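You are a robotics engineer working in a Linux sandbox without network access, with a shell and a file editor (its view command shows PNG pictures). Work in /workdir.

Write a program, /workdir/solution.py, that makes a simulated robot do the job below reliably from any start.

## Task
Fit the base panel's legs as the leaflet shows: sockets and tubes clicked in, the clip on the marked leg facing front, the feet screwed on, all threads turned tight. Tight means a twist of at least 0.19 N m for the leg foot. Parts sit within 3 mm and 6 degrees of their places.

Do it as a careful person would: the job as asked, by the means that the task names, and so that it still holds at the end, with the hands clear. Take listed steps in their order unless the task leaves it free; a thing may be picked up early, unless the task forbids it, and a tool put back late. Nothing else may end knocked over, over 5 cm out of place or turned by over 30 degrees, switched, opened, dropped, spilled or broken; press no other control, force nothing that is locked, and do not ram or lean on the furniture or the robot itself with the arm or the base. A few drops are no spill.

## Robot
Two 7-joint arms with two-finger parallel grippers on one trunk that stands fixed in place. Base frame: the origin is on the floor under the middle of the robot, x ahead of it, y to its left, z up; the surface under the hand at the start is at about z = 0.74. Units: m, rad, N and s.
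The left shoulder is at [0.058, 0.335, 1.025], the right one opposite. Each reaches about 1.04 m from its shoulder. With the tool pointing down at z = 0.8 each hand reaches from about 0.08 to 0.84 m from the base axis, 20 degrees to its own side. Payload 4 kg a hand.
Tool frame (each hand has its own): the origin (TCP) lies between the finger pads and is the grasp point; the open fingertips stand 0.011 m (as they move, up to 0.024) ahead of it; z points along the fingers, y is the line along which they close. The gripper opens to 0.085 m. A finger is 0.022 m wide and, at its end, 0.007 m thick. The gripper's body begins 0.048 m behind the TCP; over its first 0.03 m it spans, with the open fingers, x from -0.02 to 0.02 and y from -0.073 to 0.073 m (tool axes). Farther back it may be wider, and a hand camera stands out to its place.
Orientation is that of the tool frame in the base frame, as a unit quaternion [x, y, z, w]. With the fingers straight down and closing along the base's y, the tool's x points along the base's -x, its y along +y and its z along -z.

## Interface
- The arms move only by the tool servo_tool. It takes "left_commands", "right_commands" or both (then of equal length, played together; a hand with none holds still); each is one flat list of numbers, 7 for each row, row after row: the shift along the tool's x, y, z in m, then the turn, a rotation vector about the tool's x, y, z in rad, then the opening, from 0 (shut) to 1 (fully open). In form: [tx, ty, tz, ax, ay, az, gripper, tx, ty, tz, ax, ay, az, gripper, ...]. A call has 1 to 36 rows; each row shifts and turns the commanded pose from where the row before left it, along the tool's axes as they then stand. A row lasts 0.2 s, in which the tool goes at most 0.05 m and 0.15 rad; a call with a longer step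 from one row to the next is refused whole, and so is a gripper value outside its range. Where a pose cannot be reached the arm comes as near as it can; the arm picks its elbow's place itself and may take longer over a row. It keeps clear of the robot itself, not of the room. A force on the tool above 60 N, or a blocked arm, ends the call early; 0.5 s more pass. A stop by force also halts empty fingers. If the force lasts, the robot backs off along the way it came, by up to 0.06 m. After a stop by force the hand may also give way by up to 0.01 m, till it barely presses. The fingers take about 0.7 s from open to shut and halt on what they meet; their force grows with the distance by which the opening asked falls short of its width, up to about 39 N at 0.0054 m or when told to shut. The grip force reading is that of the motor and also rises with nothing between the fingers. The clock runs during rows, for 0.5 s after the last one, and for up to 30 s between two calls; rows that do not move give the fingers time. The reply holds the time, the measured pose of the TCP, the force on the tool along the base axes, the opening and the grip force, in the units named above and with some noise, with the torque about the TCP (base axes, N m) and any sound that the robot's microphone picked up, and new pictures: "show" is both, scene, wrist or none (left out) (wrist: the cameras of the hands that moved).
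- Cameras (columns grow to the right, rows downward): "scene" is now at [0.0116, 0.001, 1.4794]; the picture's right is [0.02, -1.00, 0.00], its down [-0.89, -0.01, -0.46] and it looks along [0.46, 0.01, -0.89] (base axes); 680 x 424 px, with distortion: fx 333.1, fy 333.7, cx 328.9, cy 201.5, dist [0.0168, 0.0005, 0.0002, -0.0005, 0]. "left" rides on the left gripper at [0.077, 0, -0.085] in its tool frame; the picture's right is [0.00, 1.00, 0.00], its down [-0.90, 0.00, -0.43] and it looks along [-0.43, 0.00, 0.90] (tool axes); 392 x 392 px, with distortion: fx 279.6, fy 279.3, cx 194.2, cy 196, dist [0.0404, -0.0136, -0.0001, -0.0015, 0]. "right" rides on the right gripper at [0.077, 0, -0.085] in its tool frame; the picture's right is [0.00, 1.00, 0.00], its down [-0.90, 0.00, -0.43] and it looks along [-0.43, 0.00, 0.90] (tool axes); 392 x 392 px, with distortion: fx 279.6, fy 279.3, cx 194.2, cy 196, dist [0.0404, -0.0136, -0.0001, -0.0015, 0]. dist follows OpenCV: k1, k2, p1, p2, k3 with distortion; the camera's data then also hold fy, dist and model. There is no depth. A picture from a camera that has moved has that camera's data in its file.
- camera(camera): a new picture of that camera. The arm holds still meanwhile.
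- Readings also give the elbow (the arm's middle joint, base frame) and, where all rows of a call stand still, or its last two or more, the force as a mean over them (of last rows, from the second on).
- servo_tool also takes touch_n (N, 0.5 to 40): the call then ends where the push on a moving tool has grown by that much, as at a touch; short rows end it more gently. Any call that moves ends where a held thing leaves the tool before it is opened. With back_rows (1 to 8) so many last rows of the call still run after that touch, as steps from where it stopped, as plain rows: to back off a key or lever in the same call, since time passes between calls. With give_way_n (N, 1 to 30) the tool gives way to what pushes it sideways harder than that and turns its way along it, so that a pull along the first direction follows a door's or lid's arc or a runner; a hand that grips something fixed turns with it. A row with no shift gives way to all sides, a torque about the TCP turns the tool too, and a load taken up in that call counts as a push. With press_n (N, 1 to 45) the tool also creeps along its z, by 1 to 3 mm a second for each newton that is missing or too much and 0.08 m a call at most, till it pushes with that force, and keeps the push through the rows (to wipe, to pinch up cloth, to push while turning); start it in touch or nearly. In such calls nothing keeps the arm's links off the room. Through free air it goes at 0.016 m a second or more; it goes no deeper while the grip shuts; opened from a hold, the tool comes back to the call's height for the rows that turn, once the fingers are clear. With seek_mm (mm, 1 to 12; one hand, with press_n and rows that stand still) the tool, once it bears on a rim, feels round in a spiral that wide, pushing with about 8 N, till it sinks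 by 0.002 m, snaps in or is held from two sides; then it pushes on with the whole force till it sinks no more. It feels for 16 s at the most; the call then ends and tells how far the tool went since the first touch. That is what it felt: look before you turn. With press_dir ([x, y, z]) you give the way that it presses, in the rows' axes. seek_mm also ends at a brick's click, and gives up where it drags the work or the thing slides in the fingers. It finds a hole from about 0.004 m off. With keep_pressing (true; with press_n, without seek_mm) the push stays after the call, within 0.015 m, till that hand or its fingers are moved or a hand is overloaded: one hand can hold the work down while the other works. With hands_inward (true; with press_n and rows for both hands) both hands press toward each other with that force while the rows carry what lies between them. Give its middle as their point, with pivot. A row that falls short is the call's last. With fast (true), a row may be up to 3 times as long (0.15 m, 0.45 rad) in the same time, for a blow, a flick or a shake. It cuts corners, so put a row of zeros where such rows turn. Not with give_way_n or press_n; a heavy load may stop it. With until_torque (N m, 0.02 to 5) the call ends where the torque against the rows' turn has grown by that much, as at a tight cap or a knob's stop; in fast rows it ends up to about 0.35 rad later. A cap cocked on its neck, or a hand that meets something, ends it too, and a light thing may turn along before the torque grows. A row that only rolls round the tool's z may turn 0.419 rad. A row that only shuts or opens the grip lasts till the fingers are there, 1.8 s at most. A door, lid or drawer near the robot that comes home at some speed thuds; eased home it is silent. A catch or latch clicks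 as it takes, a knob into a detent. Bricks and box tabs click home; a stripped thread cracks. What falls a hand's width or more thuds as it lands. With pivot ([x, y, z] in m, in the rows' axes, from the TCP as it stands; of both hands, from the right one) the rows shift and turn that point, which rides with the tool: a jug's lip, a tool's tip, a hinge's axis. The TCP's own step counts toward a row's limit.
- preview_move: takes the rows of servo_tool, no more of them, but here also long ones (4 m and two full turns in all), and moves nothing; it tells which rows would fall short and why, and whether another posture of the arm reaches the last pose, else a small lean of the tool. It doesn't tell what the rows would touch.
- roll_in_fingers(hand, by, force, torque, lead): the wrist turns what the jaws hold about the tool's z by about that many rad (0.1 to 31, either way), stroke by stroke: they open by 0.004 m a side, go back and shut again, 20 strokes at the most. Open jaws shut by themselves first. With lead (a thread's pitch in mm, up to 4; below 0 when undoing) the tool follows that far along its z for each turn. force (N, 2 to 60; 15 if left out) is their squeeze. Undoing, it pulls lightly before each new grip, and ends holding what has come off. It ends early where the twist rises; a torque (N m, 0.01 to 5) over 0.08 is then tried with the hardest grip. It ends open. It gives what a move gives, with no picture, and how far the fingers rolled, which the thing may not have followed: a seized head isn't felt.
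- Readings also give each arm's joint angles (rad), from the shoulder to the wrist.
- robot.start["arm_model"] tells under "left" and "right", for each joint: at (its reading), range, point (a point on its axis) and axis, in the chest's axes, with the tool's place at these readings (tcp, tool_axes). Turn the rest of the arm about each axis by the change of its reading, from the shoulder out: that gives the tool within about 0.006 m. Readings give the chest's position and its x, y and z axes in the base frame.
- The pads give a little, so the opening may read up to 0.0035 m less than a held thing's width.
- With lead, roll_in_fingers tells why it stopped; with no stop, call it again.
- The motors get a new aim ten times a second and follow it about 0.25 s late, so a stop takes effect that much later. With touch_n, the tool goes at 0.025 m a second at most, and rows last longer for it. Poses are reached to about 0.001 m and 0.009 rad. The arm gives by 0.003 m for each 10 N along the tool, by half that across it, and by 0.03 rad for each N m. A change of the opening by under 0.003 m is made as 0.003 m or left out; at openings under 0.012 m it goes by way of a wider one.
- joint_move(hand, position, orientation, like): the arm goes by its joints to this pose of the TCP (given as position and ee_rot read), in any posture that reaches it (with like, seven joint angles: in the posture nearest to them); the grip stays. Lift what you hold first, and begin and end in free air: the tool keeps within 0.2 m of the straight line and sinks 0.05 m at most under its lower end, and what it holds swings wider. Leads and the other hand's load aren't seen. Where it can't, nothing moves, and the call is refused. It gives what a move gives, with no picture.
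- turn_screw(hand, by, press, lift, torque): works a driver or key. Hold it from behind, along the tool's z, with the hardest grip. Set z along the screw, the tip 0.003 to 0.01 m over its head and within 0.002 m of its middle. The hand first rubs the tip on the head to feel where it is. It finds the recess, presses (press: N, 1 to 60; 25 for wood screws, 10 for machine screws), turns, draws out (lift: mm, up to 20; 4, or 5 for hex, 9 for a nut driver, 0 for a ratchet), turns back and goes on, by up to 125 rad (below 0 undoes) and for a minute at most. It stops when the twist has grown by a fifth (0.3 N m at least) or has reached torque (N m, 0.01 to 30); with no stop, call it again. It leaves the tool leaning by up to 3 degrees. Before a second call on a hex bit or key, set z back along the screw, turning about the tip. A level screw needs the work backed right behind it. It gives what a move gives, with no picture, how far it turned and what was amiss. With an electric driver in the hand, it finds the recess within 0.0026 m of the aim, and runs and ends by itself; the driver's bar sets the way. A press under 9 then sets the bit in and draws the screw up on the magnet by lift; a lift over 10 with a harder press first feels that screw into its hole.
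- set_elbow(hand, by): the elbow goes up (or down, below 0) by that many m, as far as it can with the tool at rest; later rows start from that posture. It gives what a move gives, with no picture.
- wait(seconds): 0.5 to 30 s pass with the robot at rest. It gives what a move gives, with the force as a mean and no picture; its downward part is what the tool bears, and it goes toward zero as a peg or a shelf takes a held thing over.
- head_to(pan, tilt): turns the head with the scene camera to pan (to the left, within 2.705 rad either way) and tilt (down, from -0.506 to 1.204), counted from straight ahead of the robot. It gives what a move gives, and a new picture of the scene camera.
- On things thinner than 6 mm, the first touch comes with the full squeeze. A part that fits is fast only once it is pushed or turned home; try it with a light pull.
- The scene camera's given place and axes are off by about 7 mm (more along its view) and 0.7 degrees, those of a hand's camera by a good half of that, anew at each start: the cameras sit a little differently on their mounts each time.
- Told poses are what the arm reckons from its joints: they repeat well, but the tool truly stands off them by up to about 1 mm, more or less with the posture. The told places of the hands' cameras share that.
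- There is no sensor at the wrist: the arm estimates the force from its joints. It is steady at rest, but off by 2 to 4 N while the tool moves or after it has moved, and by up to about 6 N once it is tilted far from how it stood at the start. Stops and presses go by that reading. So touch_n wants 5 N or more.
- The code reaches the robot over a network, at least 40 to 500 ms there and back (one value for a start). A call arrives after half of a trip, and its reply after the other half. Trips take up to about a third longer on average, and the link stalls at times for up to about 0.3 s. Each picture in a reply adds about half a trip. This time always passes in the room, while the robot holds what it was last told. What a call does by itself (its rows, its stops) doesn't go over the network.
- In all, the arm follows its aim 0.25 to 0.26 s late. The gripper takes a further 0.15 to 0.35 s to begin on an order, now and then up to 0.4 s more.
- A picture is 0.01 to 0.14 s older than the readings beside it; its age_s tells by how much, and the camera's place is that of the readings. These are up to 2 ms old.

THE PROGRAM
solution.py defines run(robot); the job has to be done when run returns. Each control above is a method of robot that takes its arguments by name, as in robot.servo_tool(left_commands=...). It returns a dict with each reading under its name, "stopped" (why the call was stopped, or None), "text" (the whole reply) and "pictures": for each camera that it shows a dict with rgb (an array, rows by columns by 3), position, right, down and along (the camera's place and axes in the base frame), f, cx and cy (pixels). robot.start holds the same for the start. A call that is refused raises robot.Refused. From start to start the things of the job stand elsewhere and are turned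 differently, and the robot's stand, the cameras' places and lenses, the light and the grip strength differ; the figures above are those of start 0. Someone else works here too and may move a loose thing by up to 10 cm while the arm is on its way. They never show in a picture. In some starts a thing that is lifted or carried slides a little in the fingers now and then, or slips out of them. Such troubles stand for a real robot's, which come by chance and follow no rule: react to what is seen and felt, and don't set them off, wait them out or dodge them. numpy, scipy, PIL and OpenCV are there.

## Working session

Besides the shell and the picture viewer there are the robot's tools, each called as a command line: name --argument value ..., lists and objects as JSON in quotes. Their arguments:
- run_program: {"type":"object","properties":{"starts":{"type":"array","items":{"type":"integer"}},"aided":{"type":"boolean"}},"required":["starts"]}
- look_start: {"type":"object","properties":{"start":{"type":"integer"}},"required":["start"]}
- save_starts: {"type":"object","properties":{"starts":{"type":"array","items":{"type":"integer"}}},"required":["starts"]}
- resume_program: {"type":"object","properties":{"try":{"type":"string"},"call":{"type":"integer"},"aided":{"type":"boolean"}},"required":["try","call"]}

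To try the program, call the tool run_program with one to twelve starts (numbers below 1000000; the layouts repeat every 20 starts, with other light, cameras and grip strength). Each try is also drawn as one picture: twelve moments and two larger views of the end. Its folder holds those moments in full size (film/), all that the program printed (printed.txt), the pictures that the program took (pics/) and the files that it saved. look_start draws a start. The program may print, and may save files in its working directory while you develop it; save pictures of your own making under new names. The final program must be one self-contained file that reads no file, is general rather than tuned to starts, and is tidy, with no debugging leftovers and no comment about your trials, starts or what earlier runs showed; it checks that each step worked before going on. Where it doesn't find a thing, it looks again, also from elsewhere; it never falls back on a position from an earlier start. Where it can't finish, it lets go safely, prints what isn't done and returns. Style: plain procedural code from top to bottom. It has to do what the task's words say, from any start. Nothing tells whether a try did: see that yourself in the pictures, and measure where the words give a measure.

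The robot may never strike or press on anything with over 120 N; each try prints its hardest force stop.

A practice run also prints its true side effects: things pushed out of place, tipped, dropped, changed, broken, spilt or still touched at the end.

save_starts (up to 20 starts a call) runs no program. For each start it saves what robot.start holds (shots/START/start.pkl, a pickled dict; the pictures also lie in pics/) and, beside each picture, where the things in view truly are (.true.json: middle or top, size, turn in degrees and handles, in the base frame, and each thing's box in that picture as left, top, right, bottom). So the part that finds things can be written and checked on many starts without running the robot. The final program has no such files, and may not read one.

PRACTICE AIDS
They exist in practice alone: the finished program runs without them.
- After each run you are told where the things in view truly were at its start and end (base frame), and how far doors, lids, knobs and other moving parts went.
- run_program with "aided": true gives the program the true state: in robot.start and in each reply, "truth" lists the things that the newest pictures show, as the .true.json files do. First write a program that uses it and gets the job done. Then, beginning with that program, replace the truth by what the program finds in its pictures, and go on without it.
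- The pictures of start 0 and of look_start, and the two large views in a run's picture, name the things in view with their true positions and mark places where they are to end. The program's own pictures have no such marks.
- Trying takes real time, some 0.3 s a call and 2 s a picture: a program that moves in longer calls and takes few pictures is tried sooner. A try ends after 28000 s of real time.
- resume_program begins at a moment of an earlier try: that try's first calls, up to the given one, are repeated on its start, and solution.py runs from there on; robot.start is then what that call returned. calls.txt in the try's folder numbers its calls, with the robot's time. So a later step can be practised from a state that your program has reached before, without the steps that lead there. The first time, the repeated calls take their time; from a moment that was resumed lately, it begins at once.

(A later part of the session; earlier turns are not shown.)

```bash
cd /workdir; ls; ls src dev runs; wc -l src/*.py; cat src/a_base.py src/b_shapes.py
```

```text
dev
mont.py
pics
runs
shots
solution.py
src
start0
tr.py
v
dev:
cal0.npy
cal0.py
col.py
env.py
geo.py
lib0.py
mont.py
motion0.py
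ortho.py
t_bias.py
t_board.py
t_cal.py
t_dim.py
t_dim2.py
t_dim3.py
t_find.py
t_fing.py
t_fing2.py
t_plan.py
tone.py

runs:
002_start0
003_start0
004_start0
005_start0
006_start0
007_start0
008_start0
009_start1
009_start3
009_start7
009_start8
010_start0
010_start1
010_start2
010_start3
010_start4
010_start5
010_start6
010_start7
010_start8
010_start9

src:
a_base.py
b_shapes.py
c_vision.py
d_panel.py
e_find.py
f_reach.py
g_plan.py
   92 src/a_base.py
   73 src/b_shapes.py
  212 src/c_vision.py
   63 src/d_panel.py
  251 src/e_find.py
  158 src/f_reach.py
   89 src/g_plan.py
  938 total
"""Fits the legs of a base panel: sockets, tubes, clip and feet, in the leaflet's order.

Every part has its own frame, with the origin at the end that goes in first and z along its axis,
pointing up once the part is fitted. Poses are 4 x 4 matrices in the base frame, lengths are in m.
"""
import itertools
from functools import partial

import cv2
import numpy as np
from numpy.lib.stride_tricks import sliding_window_view
from numpy.linalg import inv, norm
from scipy.ndimage import gaussian_filter1d, map_coordinates
from scipy.spatial.transform import Rotation

SIDE = {"left": 1, "right": -1}
UP = np.array([0.0, 0.0, 1.0])
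DOWN = np.diag([-1.0, 1.0, -1.0])

# All that the program knows of the robot and the table; run() fills it.
state = {}


# ---------------------------------------------------------------- geometry

def unit(vector):
    vector = np.asarray(vector, float)
    return vector / np.maximum(norm(vector, axis=-1, keepdims=True), 1e-12)


def turn(vector):
    return Rotation.from_rotvec(vector).as_matrix()


def rotvec(matrix):
    return Rotation.from_matrix(matrix).as_rotvec()


def frame(rot=np.eye(3), pos=(0, 0, 0)):
    rot, pos = np.asarray(rot, float), np.asarray(pos, float)
    pose = np.zeros(np.broadcast_shapes(rot.shape[:-2], pos.shape[:-1]) + (4, 4))
    pose[..., :3, :3], pose[..., :3, 3], pose[..., 3, 3] = rot, pos, 1
    return pose


def shift(x=0.0, y=0.0, z=0.0):
    return frame(pos=(x, y, z))


def spin(angle):
    return frame(turn(np.multiply.outer(angle, UP)))


def pitch(angle):
    return frame(turn(np.multiply.outer(angle, [0.0, 1.0, 0.0])))


def apply(pose, points):
    return np.asarray(points) @ np.swapaxes(pose[..., :3, :3], -1, -2) + pose[..., None, :3, 3]


def nudge(pose, step, centre):
    """The pose shifted by step[:3] and turned about the centre by step[3:]."""
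    rot = cv2.Rodrigues(np.array(step[3:], float))[0]
    return frame(rot, centre + step[:3] - rot @ centre) @ pose


def heading(pose):
    return np.arctan2(pose[1, 0], pose[0, 0])


def tilt(pose):
    return np.arccos(np.clip(pose[2, 2], -1, 1))


def wrap(angle, period=2 * np.pi):
    return (angle + period / 2) % period - period / 2


def disc(radius, z, x=0.0, y=0.0):
    angle = np.linspace(0, 2 * np.pi, 48, endpoint=False)
    return np.c_[x + radius * np.cos(angle), y + radius * np.sin(angle), np.full(48, z)]


def lathe(*profile):
    return np.vstack([disc(radius, z) for radius, z in profile])


def block(xs, ys, zs):
    return np.array(list(itertools.product(xs, ys, zs)), float)


# ---------------------------------------------------------------- the things

PANEL_HALF = np.array([0.182, 0.14])
PANEL_THICKNESS = 0.018
LEGS = [np.array([x, y, 0.0]) for y in (0.09, -0.09) for x in (-0.135, 0.135)]
PEG_X = 0.016
ARROW = np.array([[-0.022, -0.11, 0], [0.022, -0.11, 0], [0, -0.134, 0]])
LABEL = block((-0.055, 0.055), (-0.01, 0.05), (0,))
PANEL_RIM = np.array([p for p in block(np.linspace(-1, 1, 9), np.linspace(-1, 1, 7), (0,)) if np.abs(p).max() == 1])

RIB = np.vstack([block((-0.0335, 0.0335), (-0.001, 0.001), (0.004,)), block((-0.021, 0.021), (-0.001, 0.001), (0.017,))])
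PEGS = [lathe((0.0047, -0.01), (0.0047, 0)) + (x, 0, 0) for x in (-PEG_X, PEG_X)]

# Each part as convex solids.
SOLIDS = {
    "socket": [block((-0.028, 0.028), (-0.028, 0.028), (0, 0.0038)), lathe((0.021, 0.004), (0.021, 0.027)),
               apply(spin(np.pi / 4), RIB), apply(spin(-np.pi / 4), RIB)] + PEGS,
    "tube": [lathe((0.015, 0), (0.0161, 0.001), (0.0161, 0.099), (0.015, 0.1))],
    "clip": [lathe((0.0206, 0), (0.0206, 0.018)), block((-0.007, 0.007), (-0.037, -0.019), (0, 0.018)),
             block((-0.022, 0.022), (-0.0399, -0.0362), (0, 0.022))],
    "foot": [lathe((0.009, 0.0005), (0.0103, 0.003), (0.0103, 0.022)), lathe((0.0175, 0.022), (0.0175, 0.042)),
             lathe((0.017, 0.041), (0.029, 0.0438), (0.029, 0.047), (0.0285, 0.048))],
}
CLIP_BORE = 0.017
MIDDLE = {"socket": (0, 0, 0.011), "tube": (0, 0, 0.05), "clip": (0, -0.008, 0.01), "foot": (0, 0, 0.03)}
SEAT_HEIGHT = {"socket": 0.0, "tube": 0.005, "clip": 0.028, "foot": 0.083}
COUNT = {"socket": 4, "tube": 4, "clip": 1, "foot": 4}

# The ways a black part comes to rest: its roll and pitch, the headings that look different (degrees), and
# how readily that way is believed.
RESTS = {
    "socket": [(0, 0, range(0, 90, 10), 1), (180, 0, range(0, 90, 15), 0.85),
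               (105, 0, range(0, 360, 20), 0.85), (22, 0, range(0, 360, 20), 0.85)],
    "tube": [(0, 0, [0], 1), (0, 90, range(0, 180, 12), 1)],
    "foot": [(0, 0, [0], 1), (0, 180, [0], 0.9), (0, 67, range(0, 360, 20), 1)],
}

BOARD_HALF = 0.078
BOARD_PITCH = 0.085
BOARD_HOLES = block((-0.5, 0.5), (-0.5, 0.5), (0,)) * BOARD_PITCH
LEAFLET_FACE = np.array([[x, y, z] for x, z in ((-0.0965, 0), (0, 0.265)) for y in (-0.21, 0.21)])


def faces_of(kind, pose=np.eye(4)):
    """What outlines a part in a picture: pairs of a picture layer and the solids that stand out in it."""
    if kind != "clip":
        return [("black", SOLIDS[kind])]
    pick = np.max if pose[2, 2] > 0 else np.min
    tops = [solid[solid[:, 2] == pick(solid[:, 2])] for solid in SOLIDS["clip"]]
    return [("white", tops), ("not white", [disc(CLIP_BORE, tops[0][0, 2])])]


def panel_faces():
    holes = [disc(0.005, 0, leg[0] + x, leg[1]) for leg in LEGS for x in (-PEG_X, PEG_X)]
    return [("white", [PANEL_RIM * np.r_[PANEL_HALF, 0]]), ("white", [LABEL]), ("not white", [ARROW]), ("black", holes)]


def fingertip(width):
    """How far the fingertips stand ahead of the grasp point at this opening."""
    return np.interp(width, (0, 0.033, 0.042, 0.058, 0.072, 0.085), (0.024, 0.023, 0.022, 0.019, 0.0155, 0.011))


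def finger_solids(width):
    y, z = width / 2, fingertip(width)
    pad = block((-0.011, 0.011), (y, y + 0.0075), (z - 0.0375, z))
    link = np.vstack([block((-0.008, 0.008), (y + 0.004, y + 0.009), (z - 0.006,)),
                      block((-0.0135, 0.0135), (y, y + 0.015), (z - 0.035,)),
                      block((-0.02, 0.02), (y - 0.004, y + 0.016), (z - 0.05,))])
    knuckle = np.vstack([block((-0.02, 0.02), (y, y + 0.016), (z - 0.04,)),
                         block((-0.02, 0.02), (0.012, y + 0.025), (-0.06,))])
    return [solid * (1, side, 1) for solid in (pad, link, knuckle) for side in (1, -1)]
```

```bash
cd /workdir; cat src/c_vision.py src/d_panel.py
```

```text
# ---------------------------------------------------------------- pictures

WOOD = np.array([1.0, 0.862, 0.658], np.float32)
WORK_AREA = np.array([[0.08, -0.76], [1.0, 0.76]])


def ramp(value, zero, one):
    return np.clip((value - zero) / (one - zero), 0, 1)


def make_view(name, picture, tool=None, width=None):
    """A picture made ready for measuring: undistorted, balanced in colour and with the fingers masked."""
    lens = np.array([[picture["f"], 0, picture["cx"]], [0, picture.get("fy", picture["f"]), picture["cy"]], [0, 0, 1]])
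    height, columns = picture["rgb"].shape[:2]
    maps = cv2.initUndistortRectifyMap(lens, np.array(picture.get("dist", [0.0] * 5), float), None, lens,
                                       (columns, height), cv2.CV_32FC1)
    rgb = cv2.remap(picture["rgb"].astype(np.float32), *maps, cv2.INTER_CUBIC, borderMode=cv2.BORDER_REPLICATE)
    rgb = cv2.GaussianBlur(rgb, (0, 0), 0.6)
    axes = Rotation.from_matrix(np.transpose([picture["right"], picture["down"], picture["along"]])).as_matrix()
    view = dict(name=name, lens=lens, told=frame(axes, picture["position"]), size=(height, columns),
                tool=tool, width=width)
    view["hidden"] = (maps[0] < 2) | (maps[0] > columns - 3) | (maps[1] < 2) | (maps[1] > height - 3)
    if tool is not None:
        view["hidden"] |= silhouette(view, finger_solids(width), tool, 3 if name in state["mounts"] else 12)

    pixels = rgb[~view["hidden"]][::7]
    if name not in state["casts"]:
        warmth = pixels @ (1, 1, -2)
        wood = np.median(pixels[warmth > 0.6 * np.percentile(warmth, 95)], axis=0)
        state["casts"][name] = wood / wood[0] / WOOD
    pixels = pixels / state["casts"][name]
    lit = pixels[pixels[:, 0] > 0.55 * np.percentile(pixels[:, 0], 90)]
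    gain = np.median(np.where(lit[:, 2] > 0.85 * lit[:, 0], lit[:, 0] / 0.85, lit[:, 0]))
    red, green, blue = cv2.split(rgb / (state["casts"][name] * gain).astype(np.float32))
    dark = ramp(red + 1.5 * np.maximum(red - blue, 0), 0.72, 0.52)
    view.update({"red": red, "green": green, "blue": blue, "dark": dark,
                 "pale": ramp((blue + 0.03) / (red + 0.03), 0.74, 0.9) * (1 - dark),
                 "black": -(red + green) / 2, "white": blue, "not white": -blue})
    return view


def camera_pose(view):
    return view["told"] @ state["mounts"].get(view["name"], np.eye(4))


def pinhole(view, points):
    return points[..., :2] / np.maximum(points[..., 2:], 0.01) * view["lens"].diagonal()[:2] + view["lens"][:2, 2]


def project(view, points):
    return pinhole(view, apply(inv(camera_pose(view)), points))


def unproject(view, pixels, height):
    """Where the rays through these pixels meet a level plane."""
    flat = (np.asarray(pixels, float) - view["lens"][:2, 2]) / view["lens"].diagonal()[:2]
    pose = camera_pose(view)
    rays = np.concatenate([flat, np.ones_like(flat[..., :1])], axis=-1) @ pose[:3, :3].T
    return pose[:3, 3] + rays * (height - pose[2, 3]) / np.minimum(rays[..., 2:], -1e-3)


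def sample(layer, pixels, outside=0.0, order=1):
    layer = layer.view(np.uint8) if layer.dtype == bool else layer
    return map_coordinates(layer, [pixels[..., 1], pixels[..., 0]], order=order, cval=outside)


def is_hidden(view, pixels):
    return sample(view["hidden"], pixels, outside=1, order=0) > 0


def fill_hulls(size, clouds):
    mask = np.zeros(size, np.uint8)
    for cloud in clouds:
        cv2.fillConvexPoly(mask, cv2.convexHull(np.round(np.clip(cloud, -5000, 5000) * 8).astype(np.int32)), 1, shift=3)
    return mask


def widen(mask, margin):
    kernel = cv2.getStructuringElement(cv2.MORPH_ELLIPSE, (2 * margin + 1, 2 * margin + 1))
    return cv2.dilate(mask.astype(np.uint8), kernel) > 0


def silhouette(view, solids, pose, margin=0):
    relative = inv(camera_pose(view)) @ pose
    clouds = [apply(relative, solid) for solid in solids]
    return widen(fill_hulls(view["size"], [pinhole(view, c) for c in clouds if c[:, 2].max() > 0.03]), margin)


def masked(view, mask):
    return dict(view, hidden=view["hidden"] | mask)


def top_view(view, height, cell, layers):
    """The view as its camera would see it if it looked straight down, with cells of this size at that height."""
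    eye = camera_pose(view)[:3, 3]
    focal = (eye[2] - height) / cell
    lens = np.array([[focal, 0, (eye[0] - WORK_AREA[0, 0]) / cell], [0, focal, (WORK_AREA[1, 1] - eye[1]) / cell], [0, 0, 1]])
    size = tuple(((WORK_AREA[1] - WORK_AREA[0]) / cell).astype(int)[::-1])
    top = dict(name=None, lens=lens, told=frame(np.diag([1.0, -1.0, -1.0]), eye), size=size)
    pixels = project(view, unproject(top, np.dstack(np.indices(size)[::-1]), height))
    top.update({layer: sample(view[layer], pixels) for layer in layers}, hidden=is_hidden(view, pixels))
    return top


def blobs(mask):
    """Middle and pixel count of each patch of a mask."""
    _, _, stats, middles = cv2.connectedComponentsWithStats(mask.astype(np.uint8))
    return list(zip(middles[1:], stats[1:, cv2.CC_STAT_AREA]))


# ---------------------------------------------------------------- fitting outlines to edges

def outline(view, solids, relative):
    """Points on the visible outline of the solids (their own frame), with outward normals in the picture."""
    points, normals, clouds = [], [], []
    for solid in solids:
        solid = solid[apply(relative, solid)[:, 2] > 0.03]
        if len(solid) < 3:
            continue
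        cloud = pinhole(view, apply(relative, solid))
        clouds.append(cloud)
        hull = cv2.convexHull(cloud.astype(np.float32), returnPoints=False).ravel()
        after = np.roll(hull, -1)
        sides = cloud[after] - cloud[hull]
        lengths = norm(sides, axis=1)
        ends = np.cumsum(lengths)
        spacing = min(max(2.5, ends[-1] / 250), ends[-1] / 12)
        marks = np.arange(spacing / 2, ends[-1], spacing)
        side = np.searchsorted(ends, marks)
        share = 1 - (ends[side] - marks) / lengths[side]
        points.append(solid[hull[side]] + share[:, None] * (solid[after[side]] - solid[hull[side]]))
        normals.append(unit(sides[side]) @ ((0, -1), (1, 0)))
    if not points:
        return np.zeros((0, 3)), np.zeros((0, 2))
    points, normals = np.vstack(points), np.vstack(normals)
    pixels = pinhole(view, apply(relative, points))
    keep = ~(is_hidden(view, pixels + 2 * normals) | is_hidden(view, pixels - normals))
    if len(solids) > 1:
        keep &= sample(fill_hulls(view["size"], clouds), pixels + 2 * normals, order=0) == 0
    return points[keep], normals[keep]


def find_edges(view, layer, pixels, normals, reach):
    """For each outline point, how far along its normal the layer falls off, and how clear that edge is."""
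    offsets = np.arange(-reach - 2, reach + 2.01, 0.5)
    probes = pixels[:, None] + offsets[:, None] * normals[:, None]
    image = view["dark"] * 0.5 + view["black"] * 0.3 if layer == "black" and reach > 3 else view[layer]
    slope = -2 * gaussian_filter1d(sample(image, probes), 1.2, axis=1, order=1, mode="nearest")
    peaks = (slope[:, 1:-1] >= slope[:, :-2]) & (slope[:, 1:-1] >= slope[:, 2:]) & ~is_hidden(view, probes[:, 1:-1])
    merit = peaks * np.minimum(slope[:, 1:-1], 0.2) * np.exp(-(offsets[1:-1] / (reach + 0.5)) ** 2)
    best, rows = merit.argmax(axis=1) + 1, np.arange(len(pixels))
    before, at, after = slope[rows, best - 1], slope[rows, best], slope[rows, best + 1]
    fine = np.clip(0.5 * (after - before) / np.maximum(2 * at - before - after, 1e-6), -1, 1)
    return offsets[best] + 0.5 * fine, ramp(at, 0.015, 0.06) * (np.abs(offsets[best]) <= reach)


def fit_outlines(sightings, spread, reaches):
    """Finds the steps that lay outlines on the edges in pictures.

    A sighting is a view, faces and a function that gives their pose in that camera from the steps. spread
    tells how far each step is expected to go, reaches how many pixels from the outline edges are sought
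    in each round. Returns the steps, the share of the visible outline that lies on edges, and how many
    of its points do.
    """
    spread = np.asarray(spread, float)
    steps, share, count = np.zeros(len(spread)), 0.0, 0
    for reach in reaches:
        slopes, gaps, weights = [], [], []
        for view, faces, place in sightings:
            relative = place(steps)
            varied = np.array([place(steps + 1e-3 * spread * axis) for axis in np.eye(len(spread))])
            for layer, solids in faces:
                points, normals = outline(view, solids, relative)
                if len(points):
                    pixels = pinhole(view, apply(relative, points))
                    gap, clear = find_edges(view, layer, pixels, normals, reach)
                    slopes.append(((pinhole(view, apply(varied, points)) - pixels) * normals).sum(axis=-1).T * 1e3)
                    gaps.append(gap)
                    weights.append(clear)
        if not gaps:
            return steps, 0.0, 0
        slope, gap, clear = np.vstack(slopes), np.concatenate(gaps), np.concatenate(weights)
        change = np.zeros(len(spread))
        for tolerance in np.array([1.0, 0.5, 0.35, 0.35]) * reach:
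            weight = clear / (1 + ((gap - slope @ change) / tolerance) ** 2) ** 2 / (0.4 * reach) ** 2
            change = np.linalg.solve((slope.T * weight) @ slope + np.eye(len(spread)),
                                     (slope.T * weight) @ gap - steps / np.maximum(spread, 1e-12))
        steps = steps + change * spread
        close = (clear > 0.3) * np.exp(-((gap - slope @ change) / 1.3) ** 2)
        share, count = close.mean(), close.sum()
    return steps, share, count


def fit_pose(views, faces, pose, spread, reaches=(10, 6, 3, 2, 1.5), axes=np.eye(3), centre=(0, 0, 0)):
    """Fits a pose by shifts along and turns about the given axes, which pass through a point of the thing.

    Where there are several views, each may stand off its told place a little.
    """
    pivot = apply(pose, [centre])[0]
    slack = [0.003 if view["tool"] is None else 0.0004 for view in views for _ in range(3)] if len(views) > 1 else []

    def moved(steps):
        return nudge(pose, np.r_[axes @ steps[:3], axes @ steps[3:6]], pivot)

    def seen(steps, camera, number):
        return shift(*steps[6 + 3 * number:][:3]) @ camera @ moved(steps)

    sightings = [(view, faces, partial(seen, camera=inv(camera_pose(view)), number=n)) for n, view in enumerate(views)]
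    steps, share, count = fit_outlines(sightings, list(spread) + slack, reaches)
    return moved(steps), share, count


# ---------------------------------------------------------------- the panel

def guess_panel(view):
    """A rough pose of the panel's top: the orange arrow with grey board behind it and wood round that."""
    height = state["table"] + PANEL_THICKNESS
    orange = (view["red"] > 1.55 * view["green"]) & (view["red"] > 2.2 * view["blue"]) & (view["red"] > 0.7)
    inner, outer = (PANEL_RIM * np.r_[PANEL_HALF + margin, 0] for margin in (-0.012, 0.02))
    best = (0.5, None)
    for middle, area in blobs(orange & ~view["hidden"]):
        if area > 10:
            poses = shift(*unproject(view, middle, height)) @ spin(np.radians(np.arange(360))) @ shift(*-ARROW.mean(0))
            score = (sample(view["pale"], project(view, apply(poses, inner))).mean(axis=1)
                     - 0.5 * sample(view["pale"], project(view, apply(poses, outer))).mean(axis=1))
            if score.max() > best[0]:
                best = (score.max(), poses[score.argmax()])
    return best[1]


def calibrate(views):
    """Fits the cameras' mounts and the panel together, to the panel's marks and the open finger pads.

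    Each view may also stand off its told place a little. Returns the share of the outlines that fit.
    """
    names = sorted({view["name"] for view in views})
    panel, mounts = state["panel"], {name: state["mounts"].get(name, np.eye(4)) for name in names}

    def mount(steps, name):
        return mounts[name] @ nudge(np.eye(4), steps[6 + 6 * names.index(name):][:6], np.zeros(3))

    def panel_seen(steps, view, number):
        slack = shift(*steps[6 + 6 * len(names) + 3 * number:][:3])
        return inv(slack @ view["told"] @ mount(steps, view["name"])) @ nudge(panel, steps[:6], panel[:3, 3])

    def tool_seen(steps, view):
        return inv(view["told"] @ mount(steps, view["name"])) @ view["tool"]

    sightings = [(view, panel_faces(), partial(panel_seen, view=view, number=n)) for n, view in enumerate(views)]
    for view in views:
        if view["tool"] is not None:
            pad = block((-0.0095, 0.0095), view["width"] / 2 + np.array([-0.0005, 0.0077]), (-0.028, 0.0092))
            bare = dict(view, hidden=np.zeros(view["size"], bool))
            sightings.append((bare, [("black", [pad, pad * (1, -1, 1)])], partial(tool_seen, view=view)))
    spread = [0.02, 0.02, 0.01, 0, 0, 0.05] + ([0.005] * 3 + [0.008] * 3) * len(names) + [0.0004] * 3 * len(views)
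    steps, _, _ = fit_outlines(sightings[:len(views)], spread, (24, 16, 10, 6, 3))
    panel, mounts = nudge(panel, steps[:6], panel[:3, 3]), {name: mount(steps, name) for name in names}
    steps, share, _ = fit_outlines(sightings, spread, (6, 4, 3, 2, 1.5))
    state["mounts"].update({name: mount(steps, name) for name in names})
    state["panel"] = nudge(panel, steps[:6], panel[:3, 3])
    state["table"] = state["panel"][2, 3] - PANEL_THICKNESS
    return share


def marked_leg(views):
    """The leg beside the green dot, or None."""
    for view in views:
        green = (view["green"] > 1.3 * view["red"]) & (view["green"] > 1.2 * view["blue"]) & (view["green"] > 0.4)
        for middle, area in sorted(blobs(green & ~view["hidden"]), key=lambda blob: -blob[1]):
            dot = apply(inv(state["panel"]), [unproject(view, middle, state["panel"][2, 3])])[0]
            if area > 8 and (np.abs(dot[:2]) < PANEL_HALF).all():
                return int(np.argmin(norm(np.array(LEGS) - dot, axis=1)))
    return None
```

```bash
cd /workdir; cat src/e_find.py
```

```text
# ---------------------------------------------------------------- boards, leaflet and carton

def box_solid(box):
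    return block(*np.outer(box["half"], (-1, 1)))


def panel_box():
    return dict(pose=state["panel"] @ shift(z=-PANEL_THICKNESS / 2), half=np.r_[PANEL_HALF, PANEL_THICKNESS / 2])


def find_leaflet(view):
    """The leaflet's front face as a thick slab, or None."""
    def rim(margin):
        side = [[0, y * (0.21 + margin), z] for y in (-1, 1) for z in np.linspace(0.02, 0.2, 7)]
        return np.array(side + [[0, y, -margin] for y in np.linspace(-0.19, 0.19, 13)])

    lean = shift(x=LEAFLET_FACE[0, 0]) @ pitch(np.arctan2(-LEAFLET_FACE[0, 0], LEAFLET_FACE[2, 2]))
    pale = view["pale"] * ~silhouette(view, [box_solid(panel_box())], panel_box()["pose"], 2)
    places = block(np.arange(0.5, 1.0, 0.012), np.arange(-0.45, 0.45, 0.012), (state["table"],))
    best = (0.35, None)
    for angle in np.radians(np.arange(-40, 41, 4)):
        inner, outer = (sample(pale, project(view, places[:, None] + apply(spin(angle) @ lean, rim(margin))))
                        for margin in (-0.01, 0.015))
        score = (inner - outer).mean(axis=1)
        if score.max() > best[0]:
            best = (score.max(), shift(*places[score.argmax()]) @ spin(angle))
    if best[1] is None:
        return None
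    pose = fit_pose([view], [("white", [LEAFLET_FACE])], best[1], [0.01, 0.01, 0, 0, 0, 0.05], (6, 4, 2))[0]
    return dict(pose=pose @ lean @ shift(0.06, 0, 0.141), half=np.array([0.06, 0.21, 0.141]))


def find_table(view):
    """The wooden top that the panel lies on, as a box, and the cartons that stand on it."""
    cell = 0.005
    top = top_view(clear_of_furniture(view), state["table"], cell, ("red", "green", "blue"))
    places = unproject(top, np.dstack(np.indices(top["size"])[::-1]), state["table"])
    warm = (top["blue"] < 0.78 * top["red"]) & (top["red"] > 0.35) & ~top["hidden"]

    def patches(mask, size):
        count, labels = cv2.connectedComponents(cv2.morphologyEx(mask.astype(np.uint8), cv2.MORPH_OPEN, np.ones((size, size))))
        return [places[labels == label] for label in range(1, count)]

    def bounds(low, high):
        return dict(pose=shift(*(low + high) / 2), half=(high - low) / 2)

    wood = np.vstack([patch for patch in patches(warm & (top["green"] > 0.81 * top["red"]) & (top["red"] > 0.6), 4)
                      if norm(patch - state["panel"][:3, 3], axis=1).min() < 0.25])
    table = bounds(wood.min(axis=0) - 0.1 * UP, wood.max(axis=0))
    behind = (np.abs(places - table["pose"][:3, 3]) < table["half"] - 0.02)[..., :2].all(axis=-1) & (places[..., 0] > 0.65)
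    cartons = [bounds(patch.min(axis=0) - (0.005, 0.03, 0), patch.max(axis=0) + (0.1, 0.03, 0.2))
               for patch in patches(warm & (top["green"] < 0.79 * top["red"]) & behind, 6) if len(patch) * cell ** 2 > 0.003]
    return table, cartons


def find_boards(view):
    """The square boards that the sockets and feet come on, each known by its four holes or the parts in them."""
    cell, height = 0.002, state["table"] + 0.025
    top = top_view(masked(clear_of_furniture(view), parts_mask(view, known_parts(), 2)), height, cell, ("red",))
    hollow = (top["red"] < 0.68 * cv2.medianBlur(np.uint8(np.clip(top["red"], 0, 2) * 100), 25) / 100) & ~top["hidden"]
    holes = [unproject(top, middle, height) for middle, area in blobs(hollow) if 1.2e-4 < area * cell ** 2 < 7e-4]
    upright = [part for part in state["loose"] if part["kind"] in ("socket", "foot") and tilt(part["pose"]) < 0.1]
    spots = np.array([middle_of(part) for part in upright] + holes).reshape(-1, 3) * (1, 1, 0)
    options, boards = [], []
    for a, b in itertools.permutations(spots, 2):
        if abs(norm(b - a) - BOARD_PITCH) < 0.007 and covers(state["top"], a) and not covers(panel_box(), a):
            pose = shift(*(a + b) / 2) @ spin(np.arctan2(b[1] - a[1], b[0] - a[0])) @ shift(y=BOARD_PITCH / 2)
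            gaps = norm(apply(pose, BOARD_HOLES)[:, None] - spots, axis=-1).min(axis=1)
            options.append((ramp(gaps, 0.015, 0).sum(), pose))
    for score, pose in sorted(options, key=lambda option: -option[0]):
        if score > 2.2 and all(norm((pose - board["pose"])[:2, 3]) > 2 * BOARD_HALF - 0.01 for board in boards):
            board = dict(pose=pose, half=np.array([BOARD_HALF, BOARD_HALF, 0.0125]))
            if any(part["kind"] == "socket" and covers(board, middle_of(part)) for part in upright):
                board["half"][2] = 0.006
            boards.append(dict(board, pose=shift(z=state["table"] + board["half"][2]) @ pose))
    return boards


def covers(box, point):
    return (np.abs(apply(inv(box["pose"]), [point])[0, :2]) < box["half"][:2]).all()


# ---------------------------------------------------------------- loose parts

CELL = 0.003


def middle_of(part):
    return apply(part["pose"], [MIDDLE[part["kind"]]])[0]


def seat(kind, leg):
    """Where this kind of part sits on this leg when it is home."""
    return state["panel"] @ shift(*LEGS[leg] + SEAT_HEIGHT[kind] * UP)


def fitted_parts():
    return [dict(kind=kind, leg=leg, pose=seat(kind, leg) @ offset) for (kind, leg), offset in state["fitted"].items()]


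def known_parts():
    return state["loose"] + fitted_parts()


def parts_mask(view, parts, margin):
    mask = np.zeros(view["size"], bool)
    for part in parts:
        mask |= silhouette(view, SOLIDS[part["kind"]], part["pose"])
    return widen(mask, margin)


def supports(point):
    """The heights on which a part at this place may rest; a board's holes go nearly down to the table."""
    if covers(panel_box(), point):
        return [state["panel"][2, 3]]
    tops = [state["table"] + 2 * board["half"][2] for board in state["boards"] if covers(board, point)]
    return [state["table"] + 0.0025 * bool(tops)] + tops


def settle(kind, rot, point, support):
    """A part turned like this, with its middle over the point and its lowest corner on the support."""
    pose = frame(rot, point - rot @ MIDDLE[kind])
    return shift(z=support - apply(pose, np.vstack(SOLIDS[kind]))[:, 2].min()) @ pose


def clear_of_furniture(view):
    for box in state["furniture"]:
        view = masked(view, silhouette(view, [box_solid(box)], box["pose"]))
    return view


def dark_patches(top):
    """The pixels in the middles of the dark patches of a top view that are thick enough to be a part."""
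    depth = cv2.distanceTransform(((top["dark"] > 0.5) & ~top["hidden"]).astype(np.uint8), cv2.DIST_L2, 5) * CELL
    depth[widen(depth > 0.045, round(0.045 / CELL))] = 0
    patches = []
    while depth.max() > 0.011:
        patches.append(cv2.minMaxLoc(depth)[3])
        cv2.circle(depth, patches[-1], round(0.03 / CELL), 0, -1)
    return patches


def black_guesses(top, pixel, kinds):
    """The resting parts whose silhouettes best match the dark patch at this pixel of a top view."""
    half, slack = 28, 12
    patch = dict(top, size=(2 * half + 1,) * 2, lens=top["lens"].copy())
    patch["lens"][:2, 2] -= np.array(pixel) - half
    seed = unproject(top, pixel, state["table"] + 0.025)
    rests, masks = [], []
    for kind, (level, support) in itertools.product(kinds, enumerate(supports(seed))):
        for roll, lean, headings, odds in RESTS[kind]:
            for rot in Rotation.from_euler("xyz", [(roll, lean, h) for h in headings], degrees=True).as_matrix():
                height = middle_of(dict(kind=kind, pose=settle(kind, rot, seed, support)))[2]
                pose = settle(kind, rot, unproject(top, pixel, height), support)
                inside = silhouette(patch, SOLIDS[kind], pose)
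                rests.append((kind, (roll, lean, level), pose, height, odds - 0.1 * level))
                masks.append([inside / inside.sum(), (widen(inside, 2) & ~inside) / (widen(inside, 2) & ~inside).sum()])
    masks = np.array(masks, np.float32).reshape(2 * len(rests), -1)
    total, seen = (sliding_window_view(np.pad(image, half + slack)[pixel[1]:, pixel[0]:], patch["size"])
                   [:2 * slack + 1, :2 * slack + 1].reshape(-1, masks.shape[1]).astype(np.float32) @ masks.T
                   for image in (top["dark"] * ~top["hidden"], ~top["hidden"]))
    means = (total + 0.4 * (1 - seen) ** 2) / (seen + (1 - seen) ** 2)
    scores = (means[:, 0::2] - means[:, 1::2]) * [rest[-1] for rest in rests]
    guesses = {}
    for number in np.argsort(-scores.max(axis=0)):
        kind, rest, pose, height, odds = rests[number]
        if scores[:, number].max() > max(0.4, scores.max() - 0.25) and len(guesses) < 5:
            offset = np.array(np.unravel_index(scores[:, number].argmax(), (2 * slack + 1,) * 2))[::-1] - slack
            moved = shift(*unproject(top, pixel + offset, height) - unproject(top, pixel, height)) @ pose
            guesses.setdefault((kind, rest), dict(kind=kind, pose=moved, odds=odds))
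    return list(guesses.values())


def clip_guesses(view):
    """Places where a bright ring with a neck and a plate shows."""
    cell, guesses = 0.0015, []
    for support in (state["table"], state["panel"][2, 3]):
        top = top_view(masked(view, parts_mask(view, known_parts(), 0)), support + 0.019, cell, ("white",))
        image = np.where(top["hidden"], 0.6, np.maximum(top["white"], 0.5)).astype(np.float32)
        on_panel = silhouette(top, [box_solid(panel_box())], panel_box()["pose"])
        where = (~top["hidden"] & (on_panel == (support > state["table"]))).astype(np.uint8)
        patch = dict(name=None, size=(65, 65), told=frame(np.diag([1.0, -1.0, -1.0]), (0, 0, 10)),
                     lens=np.array([[10 / cell, 0, 32], [0, 10 / cell, 32], [0, 0, 1]]))
        options = []
        for turned in spin(np.radians(np.arange(0, 360, 15))):
            whole, bore = (silhouette(patch, solids, turned) for _, solids in faces_of("clip"))
            bright, near = whole & ~bore, widen(whole, 4)
            kernel = bright / bright.sum() - (near & ~bright) / (near & ~bright).sum()
            _, score, _, best = cv2.minMaxLoc(cv2.filter2D(image, -1, kernel.astype(np.float32)), where)
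            options.append((score, shift(*unproject(top, np.array(best), support + 0.019) - 0.019 * UP) @ turned))
        options.sort(key=lambda option: -option[0])
        guesses += [dict(kind="clip", pose=pose, odds=1) for score, pose in options[:3] if score > 0.06]
    return guesses


def sees(view, part):
    points = apply(part["pose"], np.vstack(SOLIDS[part["kind"]]))
    return is_hidden(view, project(view, points)).mean() < 0.4 and apply(inv(camera_pose(view)), points)[:, 2].min() > 0.05


def refit(part, views, others, spread=(0.005, 0.005, 0.001, 0.005, 0.005, 0.15)):
    """The part with its pose fitted to those views that see it, and how well it fits there; None if none does."""
    kind = part["kind"]
    views = [masked(view, parts_mask(view, others, 1)) for view in views if sees(view, part)]
    views = [view for view in views if sees(view, part)] or views
    if not views:
        return None
    pose, share, count = fit_pose(views, faces_of(kind, part["pose"]), part["pose"], spread, (8, 5, 3, 2, 1.5),
                                  centre=MIDDLE[kind])
    if kind != "clip":
        inside = np.concatenate([view["dark"][silhouette(view, SOLIDS[kind], pose) & ~view["hidden"]] for view in views])
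        share *= ramp(inside.sum() / max(len(inside), 1), 0.4, 0.8)
    return dict(part, pose=pose, merit=share * ramp(count, 5, 25), views=len(views))


def unfitted(kind):
    return COUNT[kind] - sum(part["kind"] == kind for part in fitted_parts())


def adopt(guesses, views):
    """Adds the guess that fits the views best to the loose parts, if it fits well and its place is free."""
    guesses = [guess for guess in (refit(guess, views, known_parts()) for guess in guesses)
               if guess is not None and guess["merit"] > 0.5
               and covers(state["top"], middle_of(guess)) and all(norm((middle_of(guess) - middle_of(part))[:2]) > 0.028 for part in known_parts())]
    if guesses:
        state["loose"].append(max(guesses, key=lambda guess: guess["merit"] * guess["odds"]))


def update_parts(views):
    """Brings the list of loose parts up to date: parts that these views contradict leave it, new ones join it."""
    views = [clear_of_furniture(view) for view in views]
    for part in state["loose"]:
        part.update(refit(part, views, [other for other in known_parts() if other is not part]) or {"views": 0})
    doubtful = [part for part in state["loose"] if part["views"] and part["merit"] < 0.8]
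    state["loose"] = [part for part in state["loose"] if not (part["views"] and part["merit"] < 0.8)]
    kinds = [kind for kind in RESTS if unfitted(kind)]
    for view in views:
        top = top_view(view, state["table"] + 0.025, CELL, ("dark",))
        for pixel in dark_patches(masked(top, parts_mask(top, known_parts(), 1))):
            taken = parts_mask(top, known_parts(), 1)
            if kinds and not taken[pixel[::-1]] and covers(state["top"], unproject(top, pixel, state["table"] + 0.025)):
                near = [part for part in doubtful if parts_mask(top, [part], 0)[pixel[::-1]]]
                adopt(near + black_guesses(masked(top, taken), pixel, kinds), views)
        if unfitted("clip") and not any(part["kind"] == "clip" and part["merit"] > 0.7 for part in state["loose"]):
            adopt([part for part in doubtful if part["kind"] == "clip"] + clip_guesses(view), views)
    for part in doubtful:
        adopt([part], views)
    ranked = sorted(state["loose"], key=lambda part: -part["merit"] * part["odds"] - 0.1 * min(part["views"], 2))
    state["loose"] = [part for kind in COUNT for part in [p for p in ranked if p["kind"] == kind][:unfitted(kind)]]
```

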